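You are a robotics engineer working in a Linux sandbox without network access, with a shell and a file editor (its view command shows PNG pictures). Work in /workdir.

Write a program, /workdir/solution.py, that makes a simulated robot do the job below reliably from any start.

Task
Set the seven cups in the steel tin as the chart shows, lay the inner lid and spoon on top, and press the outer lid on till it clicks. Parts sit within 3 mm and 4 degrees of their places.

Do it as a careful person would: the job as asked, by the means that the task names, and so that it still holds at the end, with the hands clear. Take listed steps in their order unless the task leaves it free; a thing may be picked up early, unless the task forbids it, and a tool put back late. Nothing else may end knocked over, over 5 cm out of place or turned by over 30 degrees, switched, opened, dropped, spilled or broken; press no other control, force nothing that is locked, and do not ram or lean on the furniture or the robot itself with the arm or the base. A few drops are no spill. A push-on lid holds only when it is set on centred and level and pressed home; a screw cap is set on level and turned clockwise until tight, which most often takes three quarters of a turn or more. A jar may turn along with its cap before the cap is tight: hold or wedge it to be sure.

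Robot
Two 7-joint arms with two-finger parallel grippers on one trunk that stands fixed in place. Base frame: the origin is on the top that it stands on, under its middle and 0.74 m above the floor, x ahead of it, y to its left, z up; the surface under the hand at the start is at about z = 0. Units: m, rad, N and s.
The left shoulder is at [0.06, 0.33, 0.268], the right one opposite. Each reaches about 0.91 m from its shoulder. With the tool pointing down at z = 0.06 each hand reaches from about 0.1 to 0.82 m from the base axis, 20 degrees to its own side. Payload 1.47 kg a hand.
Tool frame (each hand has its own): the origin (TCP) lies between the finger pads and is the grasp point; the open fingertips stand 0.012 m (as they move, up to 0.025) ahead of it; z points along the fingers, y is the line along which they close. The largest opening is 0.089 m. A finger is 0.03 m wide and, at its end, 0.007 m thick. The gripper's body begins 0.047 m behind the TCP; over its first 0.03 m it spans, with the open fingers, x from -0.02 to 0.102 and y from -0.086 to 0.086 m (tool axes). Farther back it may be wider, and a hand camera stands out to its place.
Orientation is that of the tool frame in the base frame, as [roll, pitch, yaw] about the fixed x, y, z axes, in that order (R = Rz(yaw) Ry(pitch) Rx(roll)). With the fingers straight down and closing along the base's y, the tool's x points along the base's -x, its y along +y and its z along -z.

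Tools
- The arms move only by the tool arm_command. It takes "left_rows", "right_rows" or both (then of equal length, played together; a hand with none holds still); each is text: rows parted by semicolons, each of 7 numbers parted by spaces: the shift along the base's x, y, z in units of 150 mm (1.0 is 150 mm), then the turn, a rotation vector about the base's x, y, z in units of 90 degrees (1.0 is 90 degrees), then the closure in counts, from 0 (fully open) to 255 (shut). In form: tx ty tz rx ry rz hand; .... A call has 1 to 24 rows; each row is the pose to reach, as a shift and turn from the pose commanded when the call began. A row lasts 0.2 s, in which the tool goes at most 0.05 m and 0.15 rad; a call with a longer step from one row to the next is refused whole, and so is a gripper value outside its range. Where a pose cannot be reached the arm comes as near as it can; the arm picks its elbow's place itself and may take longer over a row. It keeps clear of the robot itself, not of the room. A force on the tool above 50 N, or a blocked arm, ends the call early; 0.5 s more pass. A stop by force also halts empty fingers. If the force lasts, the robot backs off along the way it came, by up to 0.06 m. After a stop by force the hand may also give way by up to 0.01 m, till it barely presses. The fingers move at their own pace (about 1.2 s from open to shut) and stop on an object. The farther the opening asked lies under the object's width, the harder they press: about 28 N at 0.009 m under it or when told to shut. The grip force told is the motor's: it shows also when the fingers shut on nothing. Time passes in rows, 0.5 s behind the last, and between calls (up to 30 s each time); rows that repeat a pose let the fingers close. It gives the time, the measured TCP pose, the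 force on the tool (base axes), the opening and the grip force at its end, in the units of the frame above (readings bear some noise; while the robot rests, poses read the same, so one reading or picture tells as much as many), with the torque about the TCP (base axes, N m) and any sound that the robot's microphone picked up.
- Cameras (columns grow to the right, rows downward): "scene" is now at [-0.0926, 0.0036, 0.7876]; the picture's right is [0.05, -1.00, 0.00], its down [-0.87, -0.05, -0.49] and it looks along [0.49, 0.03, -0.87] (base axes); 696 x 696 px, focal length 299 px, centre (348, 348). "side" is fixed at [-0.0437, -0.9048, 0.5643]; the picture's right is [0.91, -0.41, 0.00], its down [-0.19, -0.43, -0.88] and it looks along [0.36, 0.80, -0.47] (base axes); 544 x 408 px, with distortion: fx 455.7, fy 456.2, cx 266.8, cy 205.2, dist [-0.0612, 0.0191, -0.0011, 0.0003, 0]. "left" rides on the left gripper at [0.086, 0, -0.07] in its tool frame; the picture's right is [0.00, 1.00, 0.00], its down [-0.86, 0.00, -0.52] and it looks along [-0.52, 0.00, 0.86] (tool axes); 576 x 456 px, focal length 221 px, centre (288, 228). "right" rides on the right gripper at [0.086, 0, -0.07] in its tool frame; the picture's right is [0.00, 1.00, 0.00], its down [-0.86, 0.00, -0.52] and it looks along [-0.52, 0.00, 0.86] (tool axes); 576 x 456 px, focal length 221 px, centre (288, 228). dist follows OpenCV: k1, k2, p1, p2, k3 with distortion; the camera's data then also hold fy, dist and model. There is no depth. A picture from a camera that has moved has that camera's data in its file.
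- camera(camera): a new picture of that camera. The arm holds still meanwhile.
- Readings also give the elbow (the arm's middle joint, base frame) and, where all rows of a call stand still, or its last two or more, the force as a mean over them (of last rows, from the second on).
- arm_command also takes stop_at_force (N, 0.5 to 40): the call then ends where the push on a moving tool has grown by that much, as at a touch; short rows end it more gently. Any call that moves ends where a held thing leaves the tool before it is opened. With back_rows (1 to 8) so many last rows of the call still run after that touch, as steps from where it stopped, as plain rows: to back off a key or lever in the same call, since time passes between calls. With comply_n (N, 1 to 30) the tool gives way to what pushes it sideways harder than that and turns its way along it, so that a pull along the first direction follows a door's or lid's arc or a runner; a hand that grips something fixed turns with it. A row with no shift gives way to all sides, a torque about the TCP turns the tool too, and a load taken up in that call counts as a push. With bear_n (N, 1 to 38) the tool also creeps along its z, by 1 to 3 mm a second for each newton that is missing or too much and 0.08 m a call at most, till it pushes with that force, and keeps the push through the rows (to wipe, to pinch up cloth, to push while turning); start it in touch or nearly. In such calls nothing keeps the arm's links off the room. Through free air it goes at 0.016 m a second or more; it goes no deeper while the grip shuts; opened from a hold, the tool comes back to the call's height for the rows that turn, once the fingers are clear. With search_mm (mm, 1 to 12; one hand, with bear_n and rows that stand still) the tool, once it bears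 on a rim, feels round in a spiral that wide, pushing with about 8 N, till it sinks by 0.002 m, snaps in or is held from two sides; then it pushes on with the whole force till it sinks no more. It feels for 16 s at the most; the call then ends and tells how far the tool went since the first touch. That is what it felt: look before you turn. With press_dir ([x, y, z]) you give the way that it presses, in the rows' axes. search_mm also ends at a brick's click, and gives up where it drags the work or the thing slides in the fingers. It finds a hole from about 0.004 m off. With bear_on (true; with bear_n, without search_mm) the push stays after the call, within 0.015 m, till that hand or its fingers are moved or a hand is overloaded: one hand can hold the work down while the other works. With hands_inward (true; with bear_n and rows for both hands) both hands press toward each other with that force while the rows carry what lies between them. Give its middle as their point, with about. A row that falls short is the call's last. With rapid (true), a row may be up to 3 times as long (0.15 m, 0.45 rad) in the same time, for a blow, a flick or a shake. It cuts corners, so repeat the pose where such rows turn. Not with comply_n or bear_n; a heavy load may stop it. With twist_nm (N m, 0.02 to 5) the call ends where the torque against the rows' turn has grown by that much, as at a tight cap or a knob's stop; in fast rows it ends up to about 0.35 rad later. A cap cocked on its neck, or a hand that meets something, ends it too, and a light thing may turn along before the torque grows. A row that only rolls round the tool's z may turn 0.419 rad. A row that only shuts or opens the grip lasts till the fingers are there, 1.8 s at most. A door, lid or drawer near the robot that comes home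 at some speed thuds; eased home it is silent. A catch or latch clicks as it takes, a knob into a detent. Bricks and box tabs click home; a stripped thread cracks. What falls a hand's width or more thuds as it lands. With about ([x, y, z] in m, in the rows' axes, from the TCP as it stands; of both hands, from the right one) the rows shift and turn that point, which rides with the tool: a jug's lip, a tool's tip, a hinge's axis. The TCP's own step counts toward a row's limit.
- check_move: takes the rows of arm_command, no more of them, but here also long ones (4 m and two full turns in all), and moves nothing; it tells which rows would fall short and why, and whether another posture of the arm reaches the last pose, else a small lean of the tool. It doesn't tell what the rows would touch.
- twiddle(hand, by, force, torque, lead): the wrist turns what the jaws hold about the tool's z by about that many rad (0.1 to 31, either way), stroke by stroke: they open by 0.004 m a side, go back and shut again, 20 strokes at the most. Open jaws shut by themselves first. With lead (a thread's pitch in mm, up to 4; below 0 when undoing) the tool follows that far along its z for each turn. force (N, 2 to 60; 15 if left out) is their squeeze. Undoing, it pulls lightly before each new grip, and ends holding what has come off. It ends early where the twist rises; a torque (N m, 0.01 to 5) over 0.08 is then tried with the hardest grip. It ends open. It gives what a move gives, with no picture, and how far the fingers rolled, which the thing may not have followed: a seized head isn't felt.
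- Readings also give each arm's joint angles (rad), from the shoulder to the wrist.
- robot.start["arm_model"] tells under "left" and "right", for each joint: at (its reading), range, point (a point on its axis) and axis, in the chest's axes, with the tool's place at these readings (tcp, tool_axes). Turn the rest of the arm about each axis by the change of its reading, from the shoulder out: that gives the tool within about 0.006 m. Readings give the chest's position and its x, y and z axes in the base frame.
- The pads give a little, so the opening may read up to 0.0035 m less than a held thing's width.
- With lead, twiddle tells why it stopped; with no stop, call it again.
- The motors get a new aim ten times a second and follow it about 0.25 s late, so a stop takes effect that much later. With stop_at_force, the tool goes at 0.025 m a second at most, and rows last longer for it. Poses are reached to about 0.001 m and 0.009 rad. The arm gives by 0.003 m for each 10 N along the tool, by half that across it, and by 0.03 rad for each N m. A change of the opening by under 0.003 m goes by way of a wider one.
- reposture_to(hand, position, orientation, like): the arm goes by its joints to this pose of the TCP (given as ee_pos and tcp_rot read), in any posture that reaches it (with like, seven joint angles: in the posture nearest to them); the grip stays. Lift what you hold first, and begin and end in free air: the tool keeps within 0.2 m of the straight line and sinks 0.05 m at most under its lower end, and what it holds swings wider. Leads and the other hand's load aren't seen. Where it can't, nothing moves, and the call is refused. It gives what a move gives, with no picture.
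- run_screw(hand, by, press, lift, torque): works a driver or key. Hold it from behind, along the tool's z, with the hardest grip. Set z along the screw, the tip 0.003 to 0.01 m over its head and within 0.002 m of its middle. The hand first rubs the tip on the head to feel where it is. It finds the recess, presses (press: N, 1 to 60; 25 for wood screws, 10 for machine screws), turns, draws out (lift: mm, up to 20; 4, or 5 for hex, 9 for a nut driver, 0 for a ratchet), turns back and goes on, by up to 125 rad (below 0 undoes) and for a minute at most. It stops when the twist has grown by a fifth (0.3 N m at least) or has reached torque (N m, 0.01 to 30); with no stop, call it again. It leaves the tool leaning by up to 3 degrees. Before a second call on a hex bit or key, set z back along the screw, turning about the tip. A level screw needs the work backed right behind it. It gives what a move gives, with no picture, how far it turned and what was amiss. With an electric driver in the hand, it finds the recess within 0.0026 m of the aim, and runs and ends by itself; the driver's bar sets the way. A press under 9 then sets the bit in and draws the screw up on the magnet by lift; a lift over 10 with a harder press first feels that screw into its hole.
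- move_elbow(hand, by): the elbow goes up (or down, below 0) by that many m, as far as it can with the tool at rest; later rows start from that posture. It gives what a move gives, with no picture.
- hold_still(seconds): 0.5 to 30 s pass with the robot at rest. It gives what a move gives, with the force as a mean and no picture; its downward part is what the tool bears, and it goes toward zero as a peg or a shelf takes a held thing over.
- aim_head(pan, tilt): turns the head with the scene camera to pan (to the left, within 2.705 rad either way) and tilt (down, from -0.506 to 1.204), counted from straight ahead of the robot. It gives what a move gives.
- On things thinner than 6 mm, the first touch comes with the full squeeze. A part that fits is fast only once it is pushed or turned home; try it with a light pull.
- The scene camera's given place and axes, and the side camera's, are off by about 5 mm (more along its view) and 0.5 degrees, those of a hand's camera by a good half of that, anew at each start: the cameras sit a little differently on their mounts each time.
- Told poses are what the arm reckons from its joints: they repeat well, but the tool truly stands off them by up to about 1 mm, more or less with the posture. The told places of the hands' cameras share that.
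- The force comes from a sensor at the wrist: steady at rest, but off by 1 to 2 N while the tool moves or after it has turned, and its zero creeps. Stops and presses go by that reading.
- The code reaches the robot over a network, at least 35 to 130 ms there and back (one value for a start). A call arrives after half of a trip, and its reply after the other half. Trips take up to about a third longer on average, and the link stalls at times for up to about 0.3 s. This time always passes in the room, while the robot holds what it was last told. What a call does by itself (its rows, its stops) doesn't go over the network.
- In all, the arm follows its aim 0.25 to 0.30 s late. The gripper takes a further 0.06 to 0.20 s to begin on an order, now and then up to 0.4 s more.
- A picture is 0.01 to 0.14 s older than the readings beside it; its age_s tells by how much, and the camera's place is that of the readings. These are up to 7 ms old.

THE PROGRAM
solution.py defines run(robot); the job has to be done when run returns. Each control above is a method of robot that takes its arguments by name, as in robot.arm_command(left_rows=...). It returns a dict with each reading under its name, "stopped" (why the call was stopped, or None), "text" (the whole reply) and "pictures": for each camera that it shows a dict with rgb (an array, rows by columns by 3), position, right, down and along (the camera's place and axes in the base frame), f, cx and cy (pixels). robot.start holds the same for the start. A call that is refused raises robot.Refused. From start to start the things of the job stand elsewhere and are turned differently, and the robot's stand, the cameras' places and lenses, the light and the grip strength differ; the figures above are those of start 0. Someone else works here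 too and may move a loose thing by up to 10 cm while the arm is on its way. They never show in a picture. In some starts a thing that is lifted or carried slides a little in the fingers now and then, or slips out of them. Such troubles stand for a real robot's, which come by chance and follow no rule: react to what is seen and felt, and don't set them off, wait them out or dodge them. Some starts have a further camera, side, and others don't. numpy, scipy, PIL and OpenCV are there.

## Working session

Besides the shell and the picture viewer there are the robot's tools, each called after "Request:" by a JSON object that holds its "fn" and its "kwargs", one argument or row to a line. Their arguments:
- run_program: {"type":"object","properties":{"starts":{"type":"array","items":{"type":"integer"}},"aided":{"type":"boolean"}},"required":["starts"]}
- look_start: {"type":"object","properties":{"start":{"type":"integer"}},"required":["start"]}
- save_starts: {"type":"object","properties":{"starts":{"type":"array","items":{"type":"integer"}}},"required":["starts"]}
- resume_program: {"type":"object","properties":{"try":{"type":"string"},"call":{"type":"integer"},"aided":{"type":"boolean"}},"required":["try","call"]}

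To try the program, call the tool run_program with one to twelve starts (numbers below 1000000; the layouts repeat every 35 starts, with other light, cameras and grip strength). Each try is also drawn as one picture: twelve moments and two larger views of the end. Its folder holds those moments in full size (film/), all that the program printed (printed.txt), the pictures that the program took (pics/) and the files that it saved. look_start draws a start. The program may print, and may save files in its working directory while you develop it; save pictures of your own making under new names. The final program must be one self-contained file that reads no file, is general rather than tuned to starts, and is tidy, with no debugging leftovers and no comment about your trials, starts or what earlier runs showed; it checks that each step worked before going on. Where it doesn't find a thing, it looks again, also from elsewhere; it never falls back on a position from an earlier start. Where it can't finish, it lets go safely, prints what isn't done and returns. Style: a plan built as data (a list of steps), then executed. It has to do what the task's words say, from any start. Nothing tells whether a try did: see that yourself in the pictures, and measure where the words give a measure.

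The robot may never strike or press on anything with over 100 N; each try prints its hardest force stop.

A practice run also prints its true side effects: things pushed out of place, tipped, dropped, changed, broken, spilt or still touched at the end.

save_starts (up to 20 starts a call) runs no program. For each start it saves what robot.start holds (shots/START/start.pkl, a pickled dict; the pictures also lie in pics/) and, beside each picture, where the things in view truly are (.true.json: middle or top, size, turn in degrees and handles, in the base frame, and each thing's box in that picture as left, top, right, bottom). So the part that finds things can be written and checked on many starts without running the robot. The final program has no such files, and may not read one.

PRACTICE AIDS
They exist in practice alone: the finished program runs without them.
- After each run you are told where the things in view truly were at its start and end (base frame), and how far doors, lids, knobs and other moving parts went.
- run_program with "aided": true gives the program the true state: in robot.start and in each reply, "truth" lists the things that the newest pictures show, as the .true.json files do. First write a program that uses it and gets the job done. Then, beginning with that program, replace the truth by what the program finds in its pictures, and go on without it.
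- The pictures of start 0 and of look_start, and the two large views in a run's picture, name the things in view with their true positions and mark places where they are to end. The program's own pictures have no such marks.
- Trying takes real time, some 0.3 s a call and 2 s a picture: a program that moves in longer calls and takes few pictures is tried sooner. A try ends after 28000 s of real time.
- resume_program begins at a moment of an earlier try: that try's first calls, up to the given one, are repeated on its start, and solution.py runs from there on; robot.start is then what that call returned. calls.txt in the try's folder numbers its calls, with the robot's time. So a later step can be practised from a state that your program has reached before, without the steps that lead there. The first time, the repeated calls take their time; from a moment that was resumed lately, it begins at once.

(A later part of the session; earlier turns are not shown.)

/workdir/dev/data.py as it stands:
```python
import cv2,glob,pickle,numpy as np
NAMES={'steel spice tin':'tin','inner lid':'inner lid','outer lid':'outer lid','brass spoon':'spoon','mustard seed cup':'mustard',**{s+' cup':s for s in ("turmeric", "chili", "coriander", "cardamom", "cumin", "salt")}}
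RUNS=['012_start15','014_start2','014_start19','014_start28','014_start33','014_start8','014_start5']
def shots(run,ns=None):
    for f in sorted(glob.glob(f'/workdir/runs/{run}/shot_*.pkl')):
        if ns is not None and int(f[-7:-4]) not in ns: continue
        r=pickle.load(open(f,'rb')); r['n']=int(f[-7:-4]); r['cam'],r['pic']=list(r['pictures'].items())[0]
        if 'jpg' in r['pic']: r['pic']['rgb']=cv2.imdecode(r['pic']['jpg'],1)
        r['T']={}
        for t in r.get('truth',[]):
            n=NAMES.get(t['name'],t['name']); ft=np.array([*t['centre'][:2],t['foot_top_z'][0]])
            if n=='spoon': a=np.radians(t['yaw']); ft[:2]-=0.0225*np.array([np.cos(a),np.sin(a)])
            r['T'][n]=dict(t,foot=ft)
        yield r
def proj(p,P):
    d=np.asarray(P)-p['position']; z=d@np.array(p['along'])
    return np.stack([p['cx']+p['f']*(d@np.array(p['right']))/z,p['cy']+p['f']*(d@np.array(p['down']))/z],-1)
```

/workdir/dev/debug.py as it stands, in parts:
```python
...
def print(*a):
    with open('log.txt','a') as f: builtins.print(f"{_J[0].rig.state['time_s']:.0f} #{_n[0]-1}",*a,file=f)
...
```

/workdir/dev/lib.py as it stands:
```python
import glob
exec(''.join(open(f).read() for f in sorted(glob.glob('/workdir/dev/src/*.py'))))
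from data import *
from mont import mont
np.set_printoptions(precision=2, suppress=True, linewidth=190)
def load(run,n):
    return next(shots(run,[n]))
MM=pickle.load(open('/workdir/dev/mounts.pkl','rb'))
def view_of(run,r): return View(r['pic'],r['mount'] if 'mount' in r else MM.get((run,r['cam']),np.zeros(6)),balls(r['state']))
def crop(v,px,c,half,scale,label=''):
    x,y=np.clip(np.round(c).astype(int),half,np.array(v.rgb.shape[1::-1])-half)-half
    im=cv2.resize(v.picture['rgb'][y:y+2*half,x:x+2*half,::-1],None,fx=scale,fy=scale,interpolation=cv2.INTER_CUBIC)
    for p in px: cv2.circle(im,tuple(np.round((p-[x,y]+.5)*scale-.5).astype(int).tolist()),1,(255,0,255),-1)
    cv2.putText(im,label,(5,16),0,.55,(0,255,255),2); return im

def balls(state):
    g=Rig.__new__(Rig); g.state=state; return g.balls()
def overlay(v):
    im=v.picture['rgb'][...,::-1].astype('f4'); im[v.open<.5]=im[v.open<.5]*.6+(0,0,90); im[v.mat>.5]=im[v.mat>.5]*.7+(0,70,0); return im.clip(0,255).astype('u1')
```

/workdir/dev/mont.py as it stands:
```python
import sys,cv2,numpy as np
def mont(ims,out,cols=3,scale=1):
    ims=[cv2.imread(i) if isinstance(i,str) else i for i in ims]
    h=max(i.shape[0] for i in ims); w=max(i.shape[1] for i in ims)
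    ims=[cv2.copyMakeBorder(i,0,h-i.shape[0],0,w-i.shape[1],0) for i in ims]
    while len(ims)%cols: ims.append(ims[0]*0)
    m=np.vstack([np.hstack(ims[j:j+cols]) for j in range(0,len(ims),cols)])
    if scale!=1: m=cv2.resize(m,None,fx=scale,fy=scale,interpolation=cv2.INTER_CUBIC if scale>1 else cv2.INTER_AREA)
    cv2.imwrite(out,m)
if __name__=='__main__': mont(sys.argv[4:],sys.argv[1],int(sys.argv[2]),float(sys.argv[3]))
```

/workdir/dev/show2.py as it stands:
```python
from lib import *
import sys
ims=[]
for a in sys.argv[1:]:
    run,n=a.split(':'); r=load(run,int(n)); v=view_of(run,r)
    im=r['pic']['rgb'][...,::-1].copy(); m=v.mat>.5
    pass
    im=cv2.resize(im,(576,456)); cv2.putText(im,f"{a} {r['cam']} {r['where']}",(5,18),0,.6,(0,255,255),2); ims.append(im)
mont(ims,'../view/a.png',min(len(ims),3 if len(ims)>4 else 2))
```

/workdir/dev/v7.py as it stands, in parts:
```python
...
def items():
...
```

Request:
{"fn": "run_program", "kwargs": {
  "starts": [277,278,279,280,281,282,283,284],
  "aided": true
}}

```text
start 277: the program ran to its end; ended at 1575 s after 1044 calls; force stops 0; side effects: none; picture: runs/058_start277/film.png
truly, at the start (base frame, m): steel spice tin middle [0.3, 0.055, 0.032], turned -90.0 degrees; turmeric cup middle [0.443, -0.39, 0.018], turned 118.0 degrees; chili cup middle [0.37, -0.246, 0.018], turned 3.0 degrees; coriander cup middle [0.245, -0.361, 0.018], turned -68.0 degrees; mustard seed cup middle [0.139, 0.115, 0.018], turned 95.0 degrees; cardamom cup middle [0.348, -0.148, 0.018], turned 23.0 degrees; cumin cup middle [0.165, -0.205, 0.018], turned -129.0 degrees; salt cup middle [0.115, -0.006, 0.018], turned -108.0 degrees; inner lid middle [0.344, 0.536, 0.01], turned 23.0 degrees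; brass spoon middle [0.444, 0.039, 0.007], turned -108.0 degrees; outer lid middle [0.307, 0.269, 0.018], turned -87.0 degrees; spice chart middle [0.609, -0.225, 0.133], turned -90.0 degrees; steelware carton middle [0.63, 0.545, 0.08], turned -88.0 degrees; leaflet middle [0.602, 0.144, 0.133], turned -90.0 degrees
truly, at the end (base frame, m): steel spice tin middle [0.299, 0.055, 0.032], turned -90.0 degrees; turmeric cup middle [0.298, 0.057, 0.022], turned -153.0 degrees; chili cup middle [0.36, 0.058, 0.022], turned -35.0 degrees; coriander cup middle [0.328, 0.003, 0.035], turned 38.0 degrees; mustard seed cup middle [0.267, 0.004, 0.022], turned 20.0 degrees; cardamom cup middle [0.24, 0.055, 0.022], turned 63.0 degrees; cumin cup middle [0.268, 0.107, 0.022], turned -94.0 degrees; salt cup middle [0.329, 0.107, 0.022], turned -116.0 degrees; inner lid middle [0.344, 0.536, 0.01], turned 23.0 degrees; brass spoon middle [0.444, 0.039, 0.007], turned -108.0 degrees; outer lid middle [0.307, 0.269, 0.018], turned -87.0 degrees

start 278: the program ran to its end; ended at 1501 s after 1059 calls; force stops 0; side effects: none; picture: runs/058_start278/film.png
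truly, at the start (base frame, m): steel spice tin middle [0.25, 0.005, 0.032], turned -90.0 degrees; turmeric cup middle [0.289, -0.36, 0.018], turned -77.0 degrees; chili cup middle [0.386, -0.481, 0.018], turned -144.0 degrees; coriander cup middle [0.099, 0.058, 0.018], turned -120.0 degrees; mustard seed cup middle [0.06, -0.148, 0.018], turned 63.0 degrees; cardamom cup middle [0.199, -0.327, 0.018], turned -106.0 degrees; cumin cup middle [0.363, -0.175, 0.018], turned 144.0 degrees; salt cup middle [0.249, -0.204, 0.018], turned -106.0 degrees; inner lid middle [0.269, 0.497, 0.01], turned 60.0 degrees; brass spoon middle [0.395, -0.08, 0.007], turned -20.0 degrees; outer lid middle [0.252, 0.239, 0.018], turned -80.0 degrees; leaflet middle [0.55, 0.096, 0.133], turned -91.0 degrees; spice chart middle [0.557, -0.277, 0.133], turned -93.0 degrees
truly, at the end (base frame, m): steel spice tin middle [0.25, 0.005, 0.032], turned -90.0 degrees; turmeric cup middle [0.251, 0.003, 0.022], turned -10.0 degrees; chili cup middle [0.31, 0.006, 0.022], turned -122.0 degrees; coriander cup middle [0.28, -0.047, 0.022], turned 174.0 degrees; mustard seed cup middle [0.218, -0.047, 0.022], turned 52.0 degrees; cardamom cup middle [0.191, 0.005, 0.022], turned -9.0 degrees; cumin cup middle [0.219, 0.057, 0.022], turned -56.0 degrees; salt cup middle [0.279, 0.057, 0.022], turned 90.0 degrees; inner lid middle [0.269, 0.497, 0.01], turned 60.0 degrees; brass spoon middle [0.395, -0.08, 0.007], turned -20.0 degrees; outer lid middle [0.252, 0.239, 0.018], turned -80.0 degrees; orange panel middle [0.23, -0.929, 0.064], turned -90.0 degrees

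start 279: the program ran to its end; ended at 1165 s after 782 calls; force stops 0; side effects: none; picture: runs/058_start279/film.png
truly, at the start (base frame, m): steel spice tin middle [0.276, -0.133, 0.032], turned 174.0 degrees; turmeric cup middle [0.292, -0.47, 0.018], turned -149.0 degrees; chili cup middle [0.412, -0.451, 0.018], turned -53.0 degrees; coriander cup middle [0.283, -0.317, 0.018], turned 54.0 degrees; mustard seed cup middle [0.193, -0.614, 0.018], turned -16.0 degrees; cardamom cup middle [0.086, -0.48, 0.018], turned -11.0 degrees; cumin cup middle [0.444, -0.215, 0.018], turned 67.0 degrees; salt cup middle [0.188, -0.398, 0.018], turned 14.0 degrees; inner lid middle [0.336, 0.338, 0.01], turned 129.0 degrees; brass spoon middle [0.419, -0.096, 0.007], turned 90.0 degrees; outer lid middle [0.241, 0.095, 0.018], turned -94.0 degrees; leaflet middle [0.611, -0.025, 0.133], turned -90.0 degrees; orange panel middle [0.28, -1.079, 0.064], turned -90.0 degrees
truly, at the end (base frame, m): steel spice tin middle [0.276, -0.133, 0.032], turned 174.0 degrees; turmeric cup middle [0.276, -0.132, 0.022], turned -73.0 degrees; chili cup middle [0.337, -0.13, 0.022], turned -26.0 degrees; coriander cup middle [0.31, -0.179, 0.032], turned 3.0 degrees; mustard seed cup middle [0.243, -0.183, 0.022], turned 107.0 degrees; cardamom cup middle [0.216, -0.133, 0.022], turned 45.0 degrees; cumin cup middle [0.247, -0.081, 0.022], turned 92.0 degrees; salt cup middle [0.307, -0.082, 0.022], turned 68.0 degrees; inner lid middle [0.336, 0.338, 0.01], turned 129.0 degrees; brass spoon middle [0.419, -0.096, 0.007], turned 90.0 degrees; outer lid middle [0.241, 0.095, 0.018], turned -94.0 degrees

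start 280: the program ran to its end; ended at 1124 s after 671 calls; force stops 0; side effects: none; picture: runs/058_start280/film.png
truly, at the start (base frame, m): steel spice tin middle [0.206, -0.064, 0.032], turned -94.0 degrees; turmeric cup middle [0.383, -0.373, 0.018], turned 72.0 degrees; chili cup middle [0.27, -0.463, 0.018], turned 83.0 degrees; coriander cup middle [0.387, -0.115, 0.018], turned -74.0 degrees; mustard seed cup middle [0.395, -0.282, 0.018], turned -111.0 degrees; cardamom cup middle [0.252, -0.282, 0.018], turned -81.0 degrees; cumin cup middle [0.391, -0.485, 0.018], turned 17.0 degrees; salt cup middle [0.126, -0.221, 0.018], turned -51.0 degrees; inner lid middle [0.405, 0.454, 0.01], turned -62.0 degrees; brass spoon middle [0.403, 0.152, 0.007], turned -80.0 degrees; outer lid middle [0.233, 0.213, 0.018], turned -88.0 degrees; spice chart middle [0.596, -0.324, 0.133], turned -85.0 degrees; leaflet middle [0.609, 0.055, 0.133], turned -90.0 degrees
truly, at the end (base frame, m): steel spice tin middle [0.206, -0.064, 0.032], turned -94.0 degrees; turmeric cup middle [0.204, -0.063, 0.022], turned 87.0 degrees; chili cup middle [0.263, -0.061, 0.022], turned 114.0 degrees; coriander cup middle [0.387, -0.115, 0.018], turned -74.0 degrees; mustard seed cup middle [0.192, -0.122, 0.032], turned -160.0 degrees; cardamom cup middle [0.252, -0.282, 0.018], turned -81.0 degrees; cumin cup middle [0.175, -0.012, 0.022], turned 54.0 degrees; salt cup middle [0.126, -0.221, 0.018], turned -51.0 degrees; inner lid middle [0.405, 0.454, 0.01], turned -62.0 degrees; brass spoon middle [0.403, 0.152, 0.007], turned -80.0 degrees; outer lid middle [0.233, 0.213, 0.018], turned -88.0 degrees

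start 281: the program ran to its end; ended at 444 s after 305 calls; force stops 0; side effects: none; picture: runs/058_start281/film.png
truly, at the start (base frame, m): steel spice tin middle [0.384, -0.067, 0.032], turned 91.0 degrees; turmeric cup middle [0.266, -0.258, 0.018], turned -106.0 degrees; chili cup middle [0.173, -0.196, 0.018], turned 78.0 degrees; coriander cup middle [0.232, -0.435, 0.018], turned 72.0 degrees; mustard seed cup middle [0.374, -0.248, 0.018], turned -12.0 degrees; cardamom cup middle [0.145, -0.056, 0.018], turned 111.0 degrees; cumin cup middle [0.335, -0.425, 0.018], turned -163.0 degrees; salt cup middle [0.081, -0.193, 0.018], turned 153.0 degrees; inner lid middle [0.346, 0.439, 0.01], turned -173.0 degrees; brass spoon middle [0.444, 0.135, 0.007], turned 164.0 degrees; outer lid middle [0.249, 0.181, 0.018], turned -116.0 degrees; leaflet middle [0.612, 0.063, 0.133], turned -88.0 degrees; spice chart middle [0.603, -0.351, 0.133], turned -87.0 degrees
truly, at the end (base frame, m): steel spice tin middle [0.384, -0.067, 0.032], turned 91.0 degrees; turmeric cup middle [0.384, -0.069, 0.022], turned -135.0 degrees; chili cup middle [0.443, -0.068, 0.022], turned 153.0 degrees; coriander cup middle [0.232, -0.435, 0.018], turned 72.0 degrees; mustard seed cup middle [0.374, -0.248, 0.018], turned -12.0 degrees; cardamom cup middle [0.145, -0.056, 0.018], turned 111.0 degrees; cumin cup middle [0.301, -0.209, 0.028], turned 7.0 degrees; salt cup middle [0.081, -0.193, 0.018], turned 153.0 degrees; inner lid middle [0.346, 0.439, 0.01], turned -173.0 degrees; brass spoon middle [0.444, 0.135, 0.007], turned 164.0 degrees; outer lid middle [0.249, 0.181, 0.018], turned -116.0 degrees

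start 282: the program ran to its end; ended at 871 s after 573 calls; force stops 0; side effects: none; picture: runs/058_start282/film.png
truly, at the start (base frame, m): steel spice tin middle [0.277, -0.16, 0.032], turned -98.0 degrees; turmeric cup middle [0.351, -0.446, 0.018], turned -159.0 degrees; chili cup middle [0.252, -0.335, 0.018], turned -157.0 degrees; coriander cup middle [0.051, -0.437, 0.018], turned -122.0 degrees; mustard seed cup middle [0.226, -0.6, 0.018], turned -107.0 degrees; cardamom cup middle [0.426, -0.335, 0.018], turned -38.0 degrees; cumin cup middle [0.426, -0.201, 0.018], turned 178.0 degrees; salt cup middle [0.426, -0.568, 0.018], turned 164.0 degrees; inner lid middle [0.34, 0.335, 0.01], turned -87.0 degrees; brass spoon middle [0.464, -0.101, 0.007], turned -125.0 degrees; outer lid middle [0.33, 0.083, 0.018], turned -97.0 degrees; leaflet middle [0.614, -0.061, 0.133], turned -90.0 degrees; steelware carton middle [0.63, 0.345, 0.08], turned -88.0 degrees
truly, at the end (base frame, m): steel spice tin middle [0.277, -0.16, 0.032], turned -98.0 degrees; turmeric cup middle [0.275, -0.158, 0.022], turned -98.0 degrees; chili cup middle [0.336, -0.161, 0.022], turned -114.0 degrees; coriander cup middle [0.051, -0.437, 0.018], turned -122.0 degrees; mustard seed cup middle [0.247, -0.211, 0.022], turned 90.0 degrees; cardamom cup middle [0.426, -0.335, 0.018], turned -38.0 degrees; cumin cup middle [0.247, -0.108, 0.022], turned 115.0 degrees; salt cup middle [0.426, -0.568, 0.018], turned 164.0 degrees; inner lid middle [0.34, 0.335, 0.01], turned -87.0 degrees; brass spoon middle [0.464, -0.101, 0.007], turned -125.0 degrees; outer lid middle [0.307, 0.137, 0.018], turned -96.0 degrees

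start 283: the program ran to its end; ended at 1390 s after 913 calls; force stops 0; side effects: none; picture: runs/058_start283/film.png
truly, at the start (base frame, m): steel spice tin middle [0.294, 0.126, 0.032], turned -4.0 degrees; turmeric cup middle [0.363, -0.214, 0.018], turned 67.0 degrees; chili cup middle [0.236, -0.372, 0.018], turned -95.0 degrees; coriander cup middle [0.153, -0.229, 0.018], turned 52.0 degrees; mustard seed cup middle [0.298, -0.085, 0.018], turned -114.0 degrees; cardamom cup middle [0.169, -0.08, 0.018], turned -134.0 degrees; cumin cup middle [0.425, -0.037, 0.018], turned -101.0 degrees; salt cup middle [0.396, -0.342, 0.018], turned 83.0 degrees; inner lid middle [0.272, 0.601, 0.01], turned -22.0 degrees; brass spoon middle [0.441, 0.214, 0.007], turned -60.0 degrees; outer lid middle [0.275, 0.342, 0.018], turned -89.0 degrees; spice chart middle [0.609, -0.175, 0.133], turned -90.0 degrees; leaflet middle [0.604, 0.22, 0.133], turned -87.0 degrees; steelware carton middle [0.63, 0.595, 0.08], turned -88.0 degrees
truly, at the end (base frame, m): steel spice tin middle [0.294, 0.126, 0.032], turned -4.0 degrees; turmeric cup middle [0.294, 0.131, 0.022], turned 106.0 degrees; chili cup middle [0.354, 0.133, 0.022], turned -78.0 degrees; coriander cup middle [0.375, 0.009, 0.028], turned -91.0 degrees; mustard seed cup middle [0.26, 0.076, 0.022], turned 169.0 degrees; cardamom cup middle [0.234, 0.126, 0.022], turned -135.0 degrees; cumin cup middle [0.264, 0.179, 0.022], turned -21.0 degrees; salt cup middle [0.322, 0.179, 0.022], turned 141.0 degrees; inner lid middle [0.272, 0.601, 0.01], turned -22.0 degrees; brass spoon middle [0.441, 0.214, 0.007], turned -60.0 degrees; outer lid middle [0.275, 0.342, 0.018], turned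 -89.0 degrees

start 284: the program ran to its end; ended at 1292 s after 882 calls; force stops 0; side effects: none; picture: runs/058_start284/film.png
truly, at the start (base frame, m): steel spice tin middle [0.279, 0.05, 0.032], turned -82.0 degrees; turmeric cup middle [0.123, -0.138, 0.018], turned -90.0 degrees; chili cup middle [0.362, -0.403, 0.018], turned 174.0 degrees; coriander cup middle [0.402, -0.141, 0.018], turned -52.0 degrees; mustard seed cup middle [0.192, -0.261, 0.018], turned -86.0 degrees; cardamom cup middle [0.227, -0.117, 0.018], turned -100.0 degrees; cumin cup middle [0.449, 0.099, 0.018], turned -66.0 degrees; salt cup middle [0.269, -0.309, 0.018], turned 175.0 degrees; inner lid middle [0.359, 0.555, 0.01], turned 55.0 degrees; brass spoon middle [0.394, 0.279, 0.007], turned -38.0 degrees; outer lid middle [0.233, 0.298, 0.018], turned -91.0 degrees; leaflet middle [0.611, 0.144, 0.133], turned -89.0 degrees; spice chart middle [0.609, -0.225, 0.133], turned -90.0 degrees
truly, at the end (base frame, m): steel spice tin middle [0.279, 0.05, 0.032], turned -82.0 degrees; turmeric cup middle [0.281, 0.053, 0.022], turned -110.0 degrees; chili cup middle [0.34, 0.054, 0.022], turned -173.0 degrees; coriander cup middle [0.307, -0.002, 0.035], turned 35.0 degrees; mustard seed cup middle [0.246, 0.001, 0.022], turned 112.0 degrees; cardamom cup middle [0.22, 0.051, 0.022], turned -118.0 degrees; cumin cup middle [0.25, 0.103, 0.022], turned 27.0 degrees; salt cup middle [0.31, 0.101, 0.022], turned 92.0 degrees; inner lid middle [0.359, 0.555, 0.01], turned 55.0 degrees; brass spoon middle [0.394, 0.279, 0.007], turned -38.0 degrees; outer lid middle [0.233, 0.298, 0.018], turned -91.0 degrees
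```

```bash
cd /workdir/dev; for s in 277 279 280 281 282 283 284; do echo == $s; grep -h "DROP\|LYING\|TAKEN\|DIG\|DUG\|lay \|tidy\|Trace\|STOP" ../runs/058_start$s/log.txt | grep -v "dropped\|Not done\|does not show" | awk '{k=$3 $4 $5 $6 $7; if ($3=="LYING") k="L"; if (c[k]++<2 || $3=="TAKEN") print}' | cut -c1-90 | tail -9; done
```

```text
== 277
895 #103   TAKEN right 0.0564 0.038
936 #105   DUG
1003 #117 DROP cardamom 1 at [330.   6.  22.] tilt 0 r 59 dir -58
1046 #123   DIG ['chili', 'mustard']
1102 #125   TAKEN left 0.056 0.038
1139 #127   DUG
1251 #141 DROP coriander 1 at [328.   3.  35.] tilt 52 r 60 dir -61
1297 #147 lay coriander: no hand can take the coriander where it lies
1341 #153 lay coriander: no hand can take the coriander where it lies
== 279
292 #41   TAKEN left 0.0566 0.038
391 #53 DROP mustard 1 at [ 284. -533.   18.] tilt 0 r 400 dir -89
456 #64 lay salt: stopped in row 5 (right hand): the held thing left the tool; the command
598 #84 DROP cardamom 1 at [ 282. -438.   18.] tilt 0 r 305 dir -89
689 #98 DROP coriander 1 at [ 310. -179.   32.] tilt 89 r 57 dir -54
745 #104   LYING [ 308.3 -176.5    4. ] [89.  0.] 0.82
745 #104 lay coriander: no hand can take the coriander where it lies
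810 #110   LYING [ 309.3 -176.8    4. ] [90.  0.] 0.80
810 #110 lay coriander: no hand can take the coriander where it lies
== 280
231 #33 DROP cumin 1 at [257. -49.  58.] tilt 0 r 53 dir 16
288 #39   TAKEN left 0.0564 0.039
384 #51 DROP mustard 1 at [ 192. -122.   32.] tilt 89 r 60 dir -104
462 #60   LYING [ 193. -120.    4.] [109.   0.] 0.81
462 #60 lay mustard: no hand can take the mustard where it lies
551 #69   LYING [ 193. -120.    4.] [110.   0.] 0.81
551 #69 lay mustard: no hand can take the mustard where it lies
== 281
288 #36 DROP cumin 1 at [ 396. -132.   32.] tilt 89 r 66 dir -80
325 #42   LYING [ 395.  -132.5    4. ] [98.  0.] 0.76
346 #42   TAKEN left 0.0562 0.039
410 #51   LYING [348.5 -81.5   4. ] [36.  0.] 0.50
== 282
318 #43   LYING [ 279.5 -105.     4. ] [134.   0.] 0.80
339 #43   TAKEN right 0.0361 0.062
458 #52   TAKEN left 0.0561 0.038
568 #66 DROP mustard 1 at [ 272. -205.   32.] tilt 89 r 45 dir -96
629 #73   LYING [ 273.3 -203.     4. ] [81.  0.] 0.80
650 #73   TAKEN right 0.0568 0.039
760 #82   TAKEN right 0.0563 0.039
824 #90 lay salt: no hand can take the salt to its place
828 #92 lay salt: no hand can take the salt to its place
== 283
798 #88 DROP cardamom 1 at [327.  78.  22.] tilt 0 r 58 dir -55
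844 #94   DIG ['chili', 'mustard']
896 #96   TAKEN left 0.056 0.039
933 #98   DUG
1095 #125 DROP coriander 1 at [333.  84.  32.] tilt 89 r 57 dir -47
1166 #132   LYING [332.  86.   4.] [87.  0.] 0.82
1186 #132   TAKEN right 0.036 0.062
1276 #141 lay coriander: no hand can take the coriander where it lies
1326 #148 lay coriander: no hand can take the coriander where it lies
== 284
478 #61   TAKEN right 0.056 0.038
583 #70   TAKEN right 0.056 0.038
738 #91 DROP cardamom 1 at [307.  -1.  22.] tilt 0 r 58 dir -61
780 #97   DIG ['chili', 'mustard']
834 #99   TAKEN right 0.0564 0.039
870 #101   DUG
934 #113 DROP coriander 1 at [307.  -2.  35.] tilt 53 r 59 dir -62
974 #119 lay coriander: no hand can take the coriander where it lies
1016 #125 lay coriander: no hand can take the coriander where it lies
```

```bash
cd /workdir/dev; awk '$1>=760' ../runs/058_start282/log.txt | cut -c1-150 | head -40; echo; awk '$1>=346' ../runs/058_start281/log.txt | cut -c1-130 | head -20; echo;  awk '$1>=1186 && $1<=1280' ../runs/058_start283/log.txt | cut -c1-130 | head -20
```

```text
760 #82   TAKEN right 0.0563 0.039
775 #83   touch at 11.4 stopped in row 5 (right hand): the force on the to
781 #84 move mustard right cost 5.3 lean 0.0 
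789 #85   measure mustard share 0.9 err [-0.2  1.5  0. ]
794 #86   measure mustard share 0.93 err [-0.2  1.7  0. ]
800 #87   held mustard share 1.4 change [-0.3 -0.2 -0. ]  err (array([-0.4,  0.8,  0. ]), 0)
808 #88   held mustard share 1.49 change [ 1.1  0.3 -0. ]  err (array([0.5, 1.2, 0.1]), 0)
808 #88   measure tin share 0.82 err [0.1 1.  0. ]
813 #89   held mustard share 1.46 change [-0.1 -0.2  0. ]  err (array([-0.2,  1. ,  0.2]), 0)
813 #89   measure tin share 0.69 err [-0.1  0.8  0. ]
818 #89   touch at -0.2 stopped in row 16 (right hand): the force on the t
824 #90   measure tin share 1.04 err [0.2 1.1 0. ]
824 #90   measure mustard share 0.91 err [-0.2  2.  -0. ]
824 #90 result mustard OK [-0.6  1.4] true [-0.3  0.5] 0.52
824 #90 lay salt: no hand can take the salt to its place
828 #92 lay salt: no hand can take the salt to its place
832 #94 lay salt: no hand can take the salt to its place
836 #96 lay salt: no hand can take the salt to its place
840 #98 lay salt: no hand can take the salt to its place
844 #100 lay salt: no hand can take the salt to its place
849 #102 lay salt: no hand can take the salt to its place
853 #104 lay salt: no hand can take the salt to its place
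857 #106 lay salt: no hand can take the salt to its place
871 #106 Not done: lay salt, lay cardamom, lay coriander, tidy tin
871 #106 real 721

346 #42   TAKEN left 0.0562 0.039
356 #42   touch at 6.5 stopped in row 5 (left hand): the force on the too
360 #43 MOVED cumin [ 396. -132.   -6.] [ 301. -209.  -11.] 89
360 #43 move cumin left cost 3.9 lean 0.0 
364 #44 MOVED cumin [ 301. -209.  -11.] [ 301. -209.  -11.] 89
364 #44   measure cumin share 0.4 err None
364 #44 lay cumin: the cumin does not show where it should
366 #45 MOVED cumin [ 301. -209.  -11.] [ 301. -209.  -11.] 89
368 #46 MOVED cumin [ 301. -209.  -11.] [ 301. -209.  -11.] 89
372 #47 MOVED cumin [ 301. -209.  -11.] [ 301. -209.  -11.] 89
372 #47   measure tin share 1.08 err [-0.2 -0.6  0. ]
376 #48 MOVED cumin [ 301. -209.  -11.] [ 301. -209.  -11.] 89
376 #48   measure tin share 1.1 err [-0.1 -1.2  0. ]
398 #49 MOVED cumin [ 301. -209.  -11.] [ 301. -209.  -11.] 89
398 #49   measure tin share 1.09 err [-0.9 -0.8  0. ]
402 #50 MOVED cumin [ 301. -209.  -11.] [ 301. -209.  -11.] 89
402 #50   measure tin share 1.04 err [-0.7 -0.8  0. ]
402 #50   PERCH 4 [414.2 -69.5  27.2] [150.  13.] 0.06
402 #50   measure cumin share 0.09 err None
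402 #50   measure cumin share 0.26 err None

1186 #132   TAKEN right 0.036 0.062
1196 #132   touch at 7.3 stopped in row 5 (right hand): the force on the to
1201 #133 MOVED coriander [333.  84.  -9.] [375.   9. -13.] 89
1214 #133 move coriander left cost 2.9 lean 0.0 
1224 #134 MOVED coriander [375.   9. -13.] [375.   9. -13.] 89
1224 #134   measure coriander share 0.3 err None
1224 #134 lay coriander: the coriander does not show where it should
1226 #135 MOVED coriander [375.   9. -13.] [375.   9. -13.] 89
1228 #136 MOVED coriander [375.   9. -13.] [375.   9. -13.] 89
1232 #137 MOVED coriander [375.   9. -13.] [375.   9. -13.] 89
1232 #137   measure tin share 1.0 err [ 0.3 -0.6  0. ]
1237 #138 MOVED coriander [375.   9. -13.] [375.   9. -13.] 89
1237 #138   measure tin share 1.04 err [ 0.3 -0.8  0. ]
1262 #139 MOVED coriander [375.   9. -13.] [375.   9. -13.] 89
1262 #139   measure tin share 1.09 err [0.2 0.2 0. ]
1267 #140 MOVED coriander [375.   9. -13.] [375.   9. -13.] 89
1267 #140   measure tin share 1.06 err [0.2 0.4 0. ]
1267 #140   PERCH 4 [264.4 178.2  14.8] [167.  11.] 0.63
1267 #140   measure coriander share 0.89 err None
1267 #140   measure coriander share 0.47 err None
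```

```bash
cd /workdir/dev; cat > t_282.py <<'E'
from lib import *
import io
for n in (20,60,74,75,76,82,83,84,90,92,106):
    r=load('058_start282',n); print(n,r['cam'],{k:(v[:2]*1000).round().astype(int).tolist() for k,v in r['feet'].items() if k in('salt','cardamom','coriander','mustard','outer lid')})
E
./py t_282.py; grep "survey\|move " ../runs/058_start282/log.txt | cut -c1-200; grep -n "move salt" ../runs/0{40,47,53,57,58}*/log.txt 2>/dev/null | head -0;  awk '$1>=402' ../runs/058_start281/log.txt | grep -v MOVED | cut -c1-130 | head -12; awk '$1>=1267 && $1<1280' ../runs/058_start283/log.txt | grep -v MOVED| cut -c1-130 | head; ./py show2.py 058_start281:51 058_start283:141 058_start282:90 058_start282:92
```

```text
20 right {'cardamom': [428, -335], 'salt': [428, -568], 'coriander': [55, -435], 'outer lid': [333, 80], 'mustard': [228, -600]}
60 left {'cardamom': [428, -335], 'salt': [433, -583], 'coriander': [55, -435], 'outer lid': [328, 85], 'mustard': [228, -600]}
74 right {'cardamom': [428, -335], 'salt': [433, -583], 'coriander': [55, -435], 'outer lid': [328, 85], 'mustard': [325, -300]}
75 left {'cardamom': [428, -335], 'salt': [433, -583], 'coriander': [55, -435], 'outer lid': [328, 85], 'mustard': [325, -300]}
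76 left {'cardamom': [428, -335], 'salt': [513, -338], 'coriander': [55, -435], 'outer lid': [328, 85]}
82 right {'cardamom': [428, -335], 'salt': [513, -338], 'coriander': [55, -435], 'outer lid': [305, 130]}
83 right {'cardamom': [428, -335], 'salt': [513, -338], 'coriander': [55, -435], 'outer lid': [305, 130], 'mustard': [324, -291]}
84 right {'cardamom': [428, -335], 'salt': [513, -338], 'coriander': [55, -435], 'outer lid': [305, 130], 'mustard': [325, -300]}
90 right {'cardamom': [428, -333], 'salt': [513, -338], 'coriander': [55, -435], 'outer lid': [305, 130], 'mustard': [247, -211]}
92 scene {'cardamom': [428, -333], 'salt': [513, -338], 'coriander': [55, -435], 'outer lid': [305, 130], 'mustard': [247, -210]}
106 scene {'cardamom': [428, -333], 'salt': [513, -338], 'coriander': [55, -435], 'outer lid': [305, 130], 'mustard': [247, -210]}
126 #17 survey ['turmeric', 'chili', 'salt', 'cumin', 'cardamom', 'mustard', 'coriander'] 0.0 {'cardamom': 2, 'inner lid': 6, 'cumin': 2, 'salt': 2, 'tin': 1, 'coriander': 4, 'chili': 1, 'turmeric': 2
126 #17 move turmeric right cost 0.6 lean 0.0 
164 #23 move chili right cost 5.1 lean 0.3 RELAY
195 #26 move chili right cost 3.3 lean 0.0 
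232 #32 move cumin right cost 3.4 lean 0.0 
367 #44 move cumin left cost 3.9 lean 0.0 
481 #54 move cumin left cost 4.1 lean 0.0 
538 #61 move mustard right cost 5.0 lean 0.0 
681 #74 move mustard left cost 5.4 lean 0.0 
781 #84 move mustard right cost 5.3 lean 0.0 
402 #50   measure tin share 1.04 err [-0.7 -0.8  0. ]
402 #50   PERCH 4 [414.2 -69.5  27.2] [150.  13.] 0.06
402 #50   measure cumin share 0.09 err None
402 #50   measure cumin share 0.26 err None
402 #50   measure cumin share 0.28 err None
402 #50   measure cumin share 0.22 err None
410 #51   LYING [348.5 -81.5   4. ] [36.  0.] 0.50
444 #57 Not done: lay cumin, lay mustard, lay salt, lay cardamom, lay coriander, tidy tin
444 #57 real 365
1267 #140   measure tin share 1.06 err [0.2 0.4 0. ]
1267 #140   PERCH 4 [264.4 178.2  14.8] [167.  11.] 0.63
1267 #140   measure coriander share 0.89 err None
1267 #140   measure coriander share 0.47 err None
1267 #140   measure coriander share 0.82 err None
1267 #140   measure coriander share 0.82 err None
1276 #141 lay coriander: no hand can take the coriander where it lies
```

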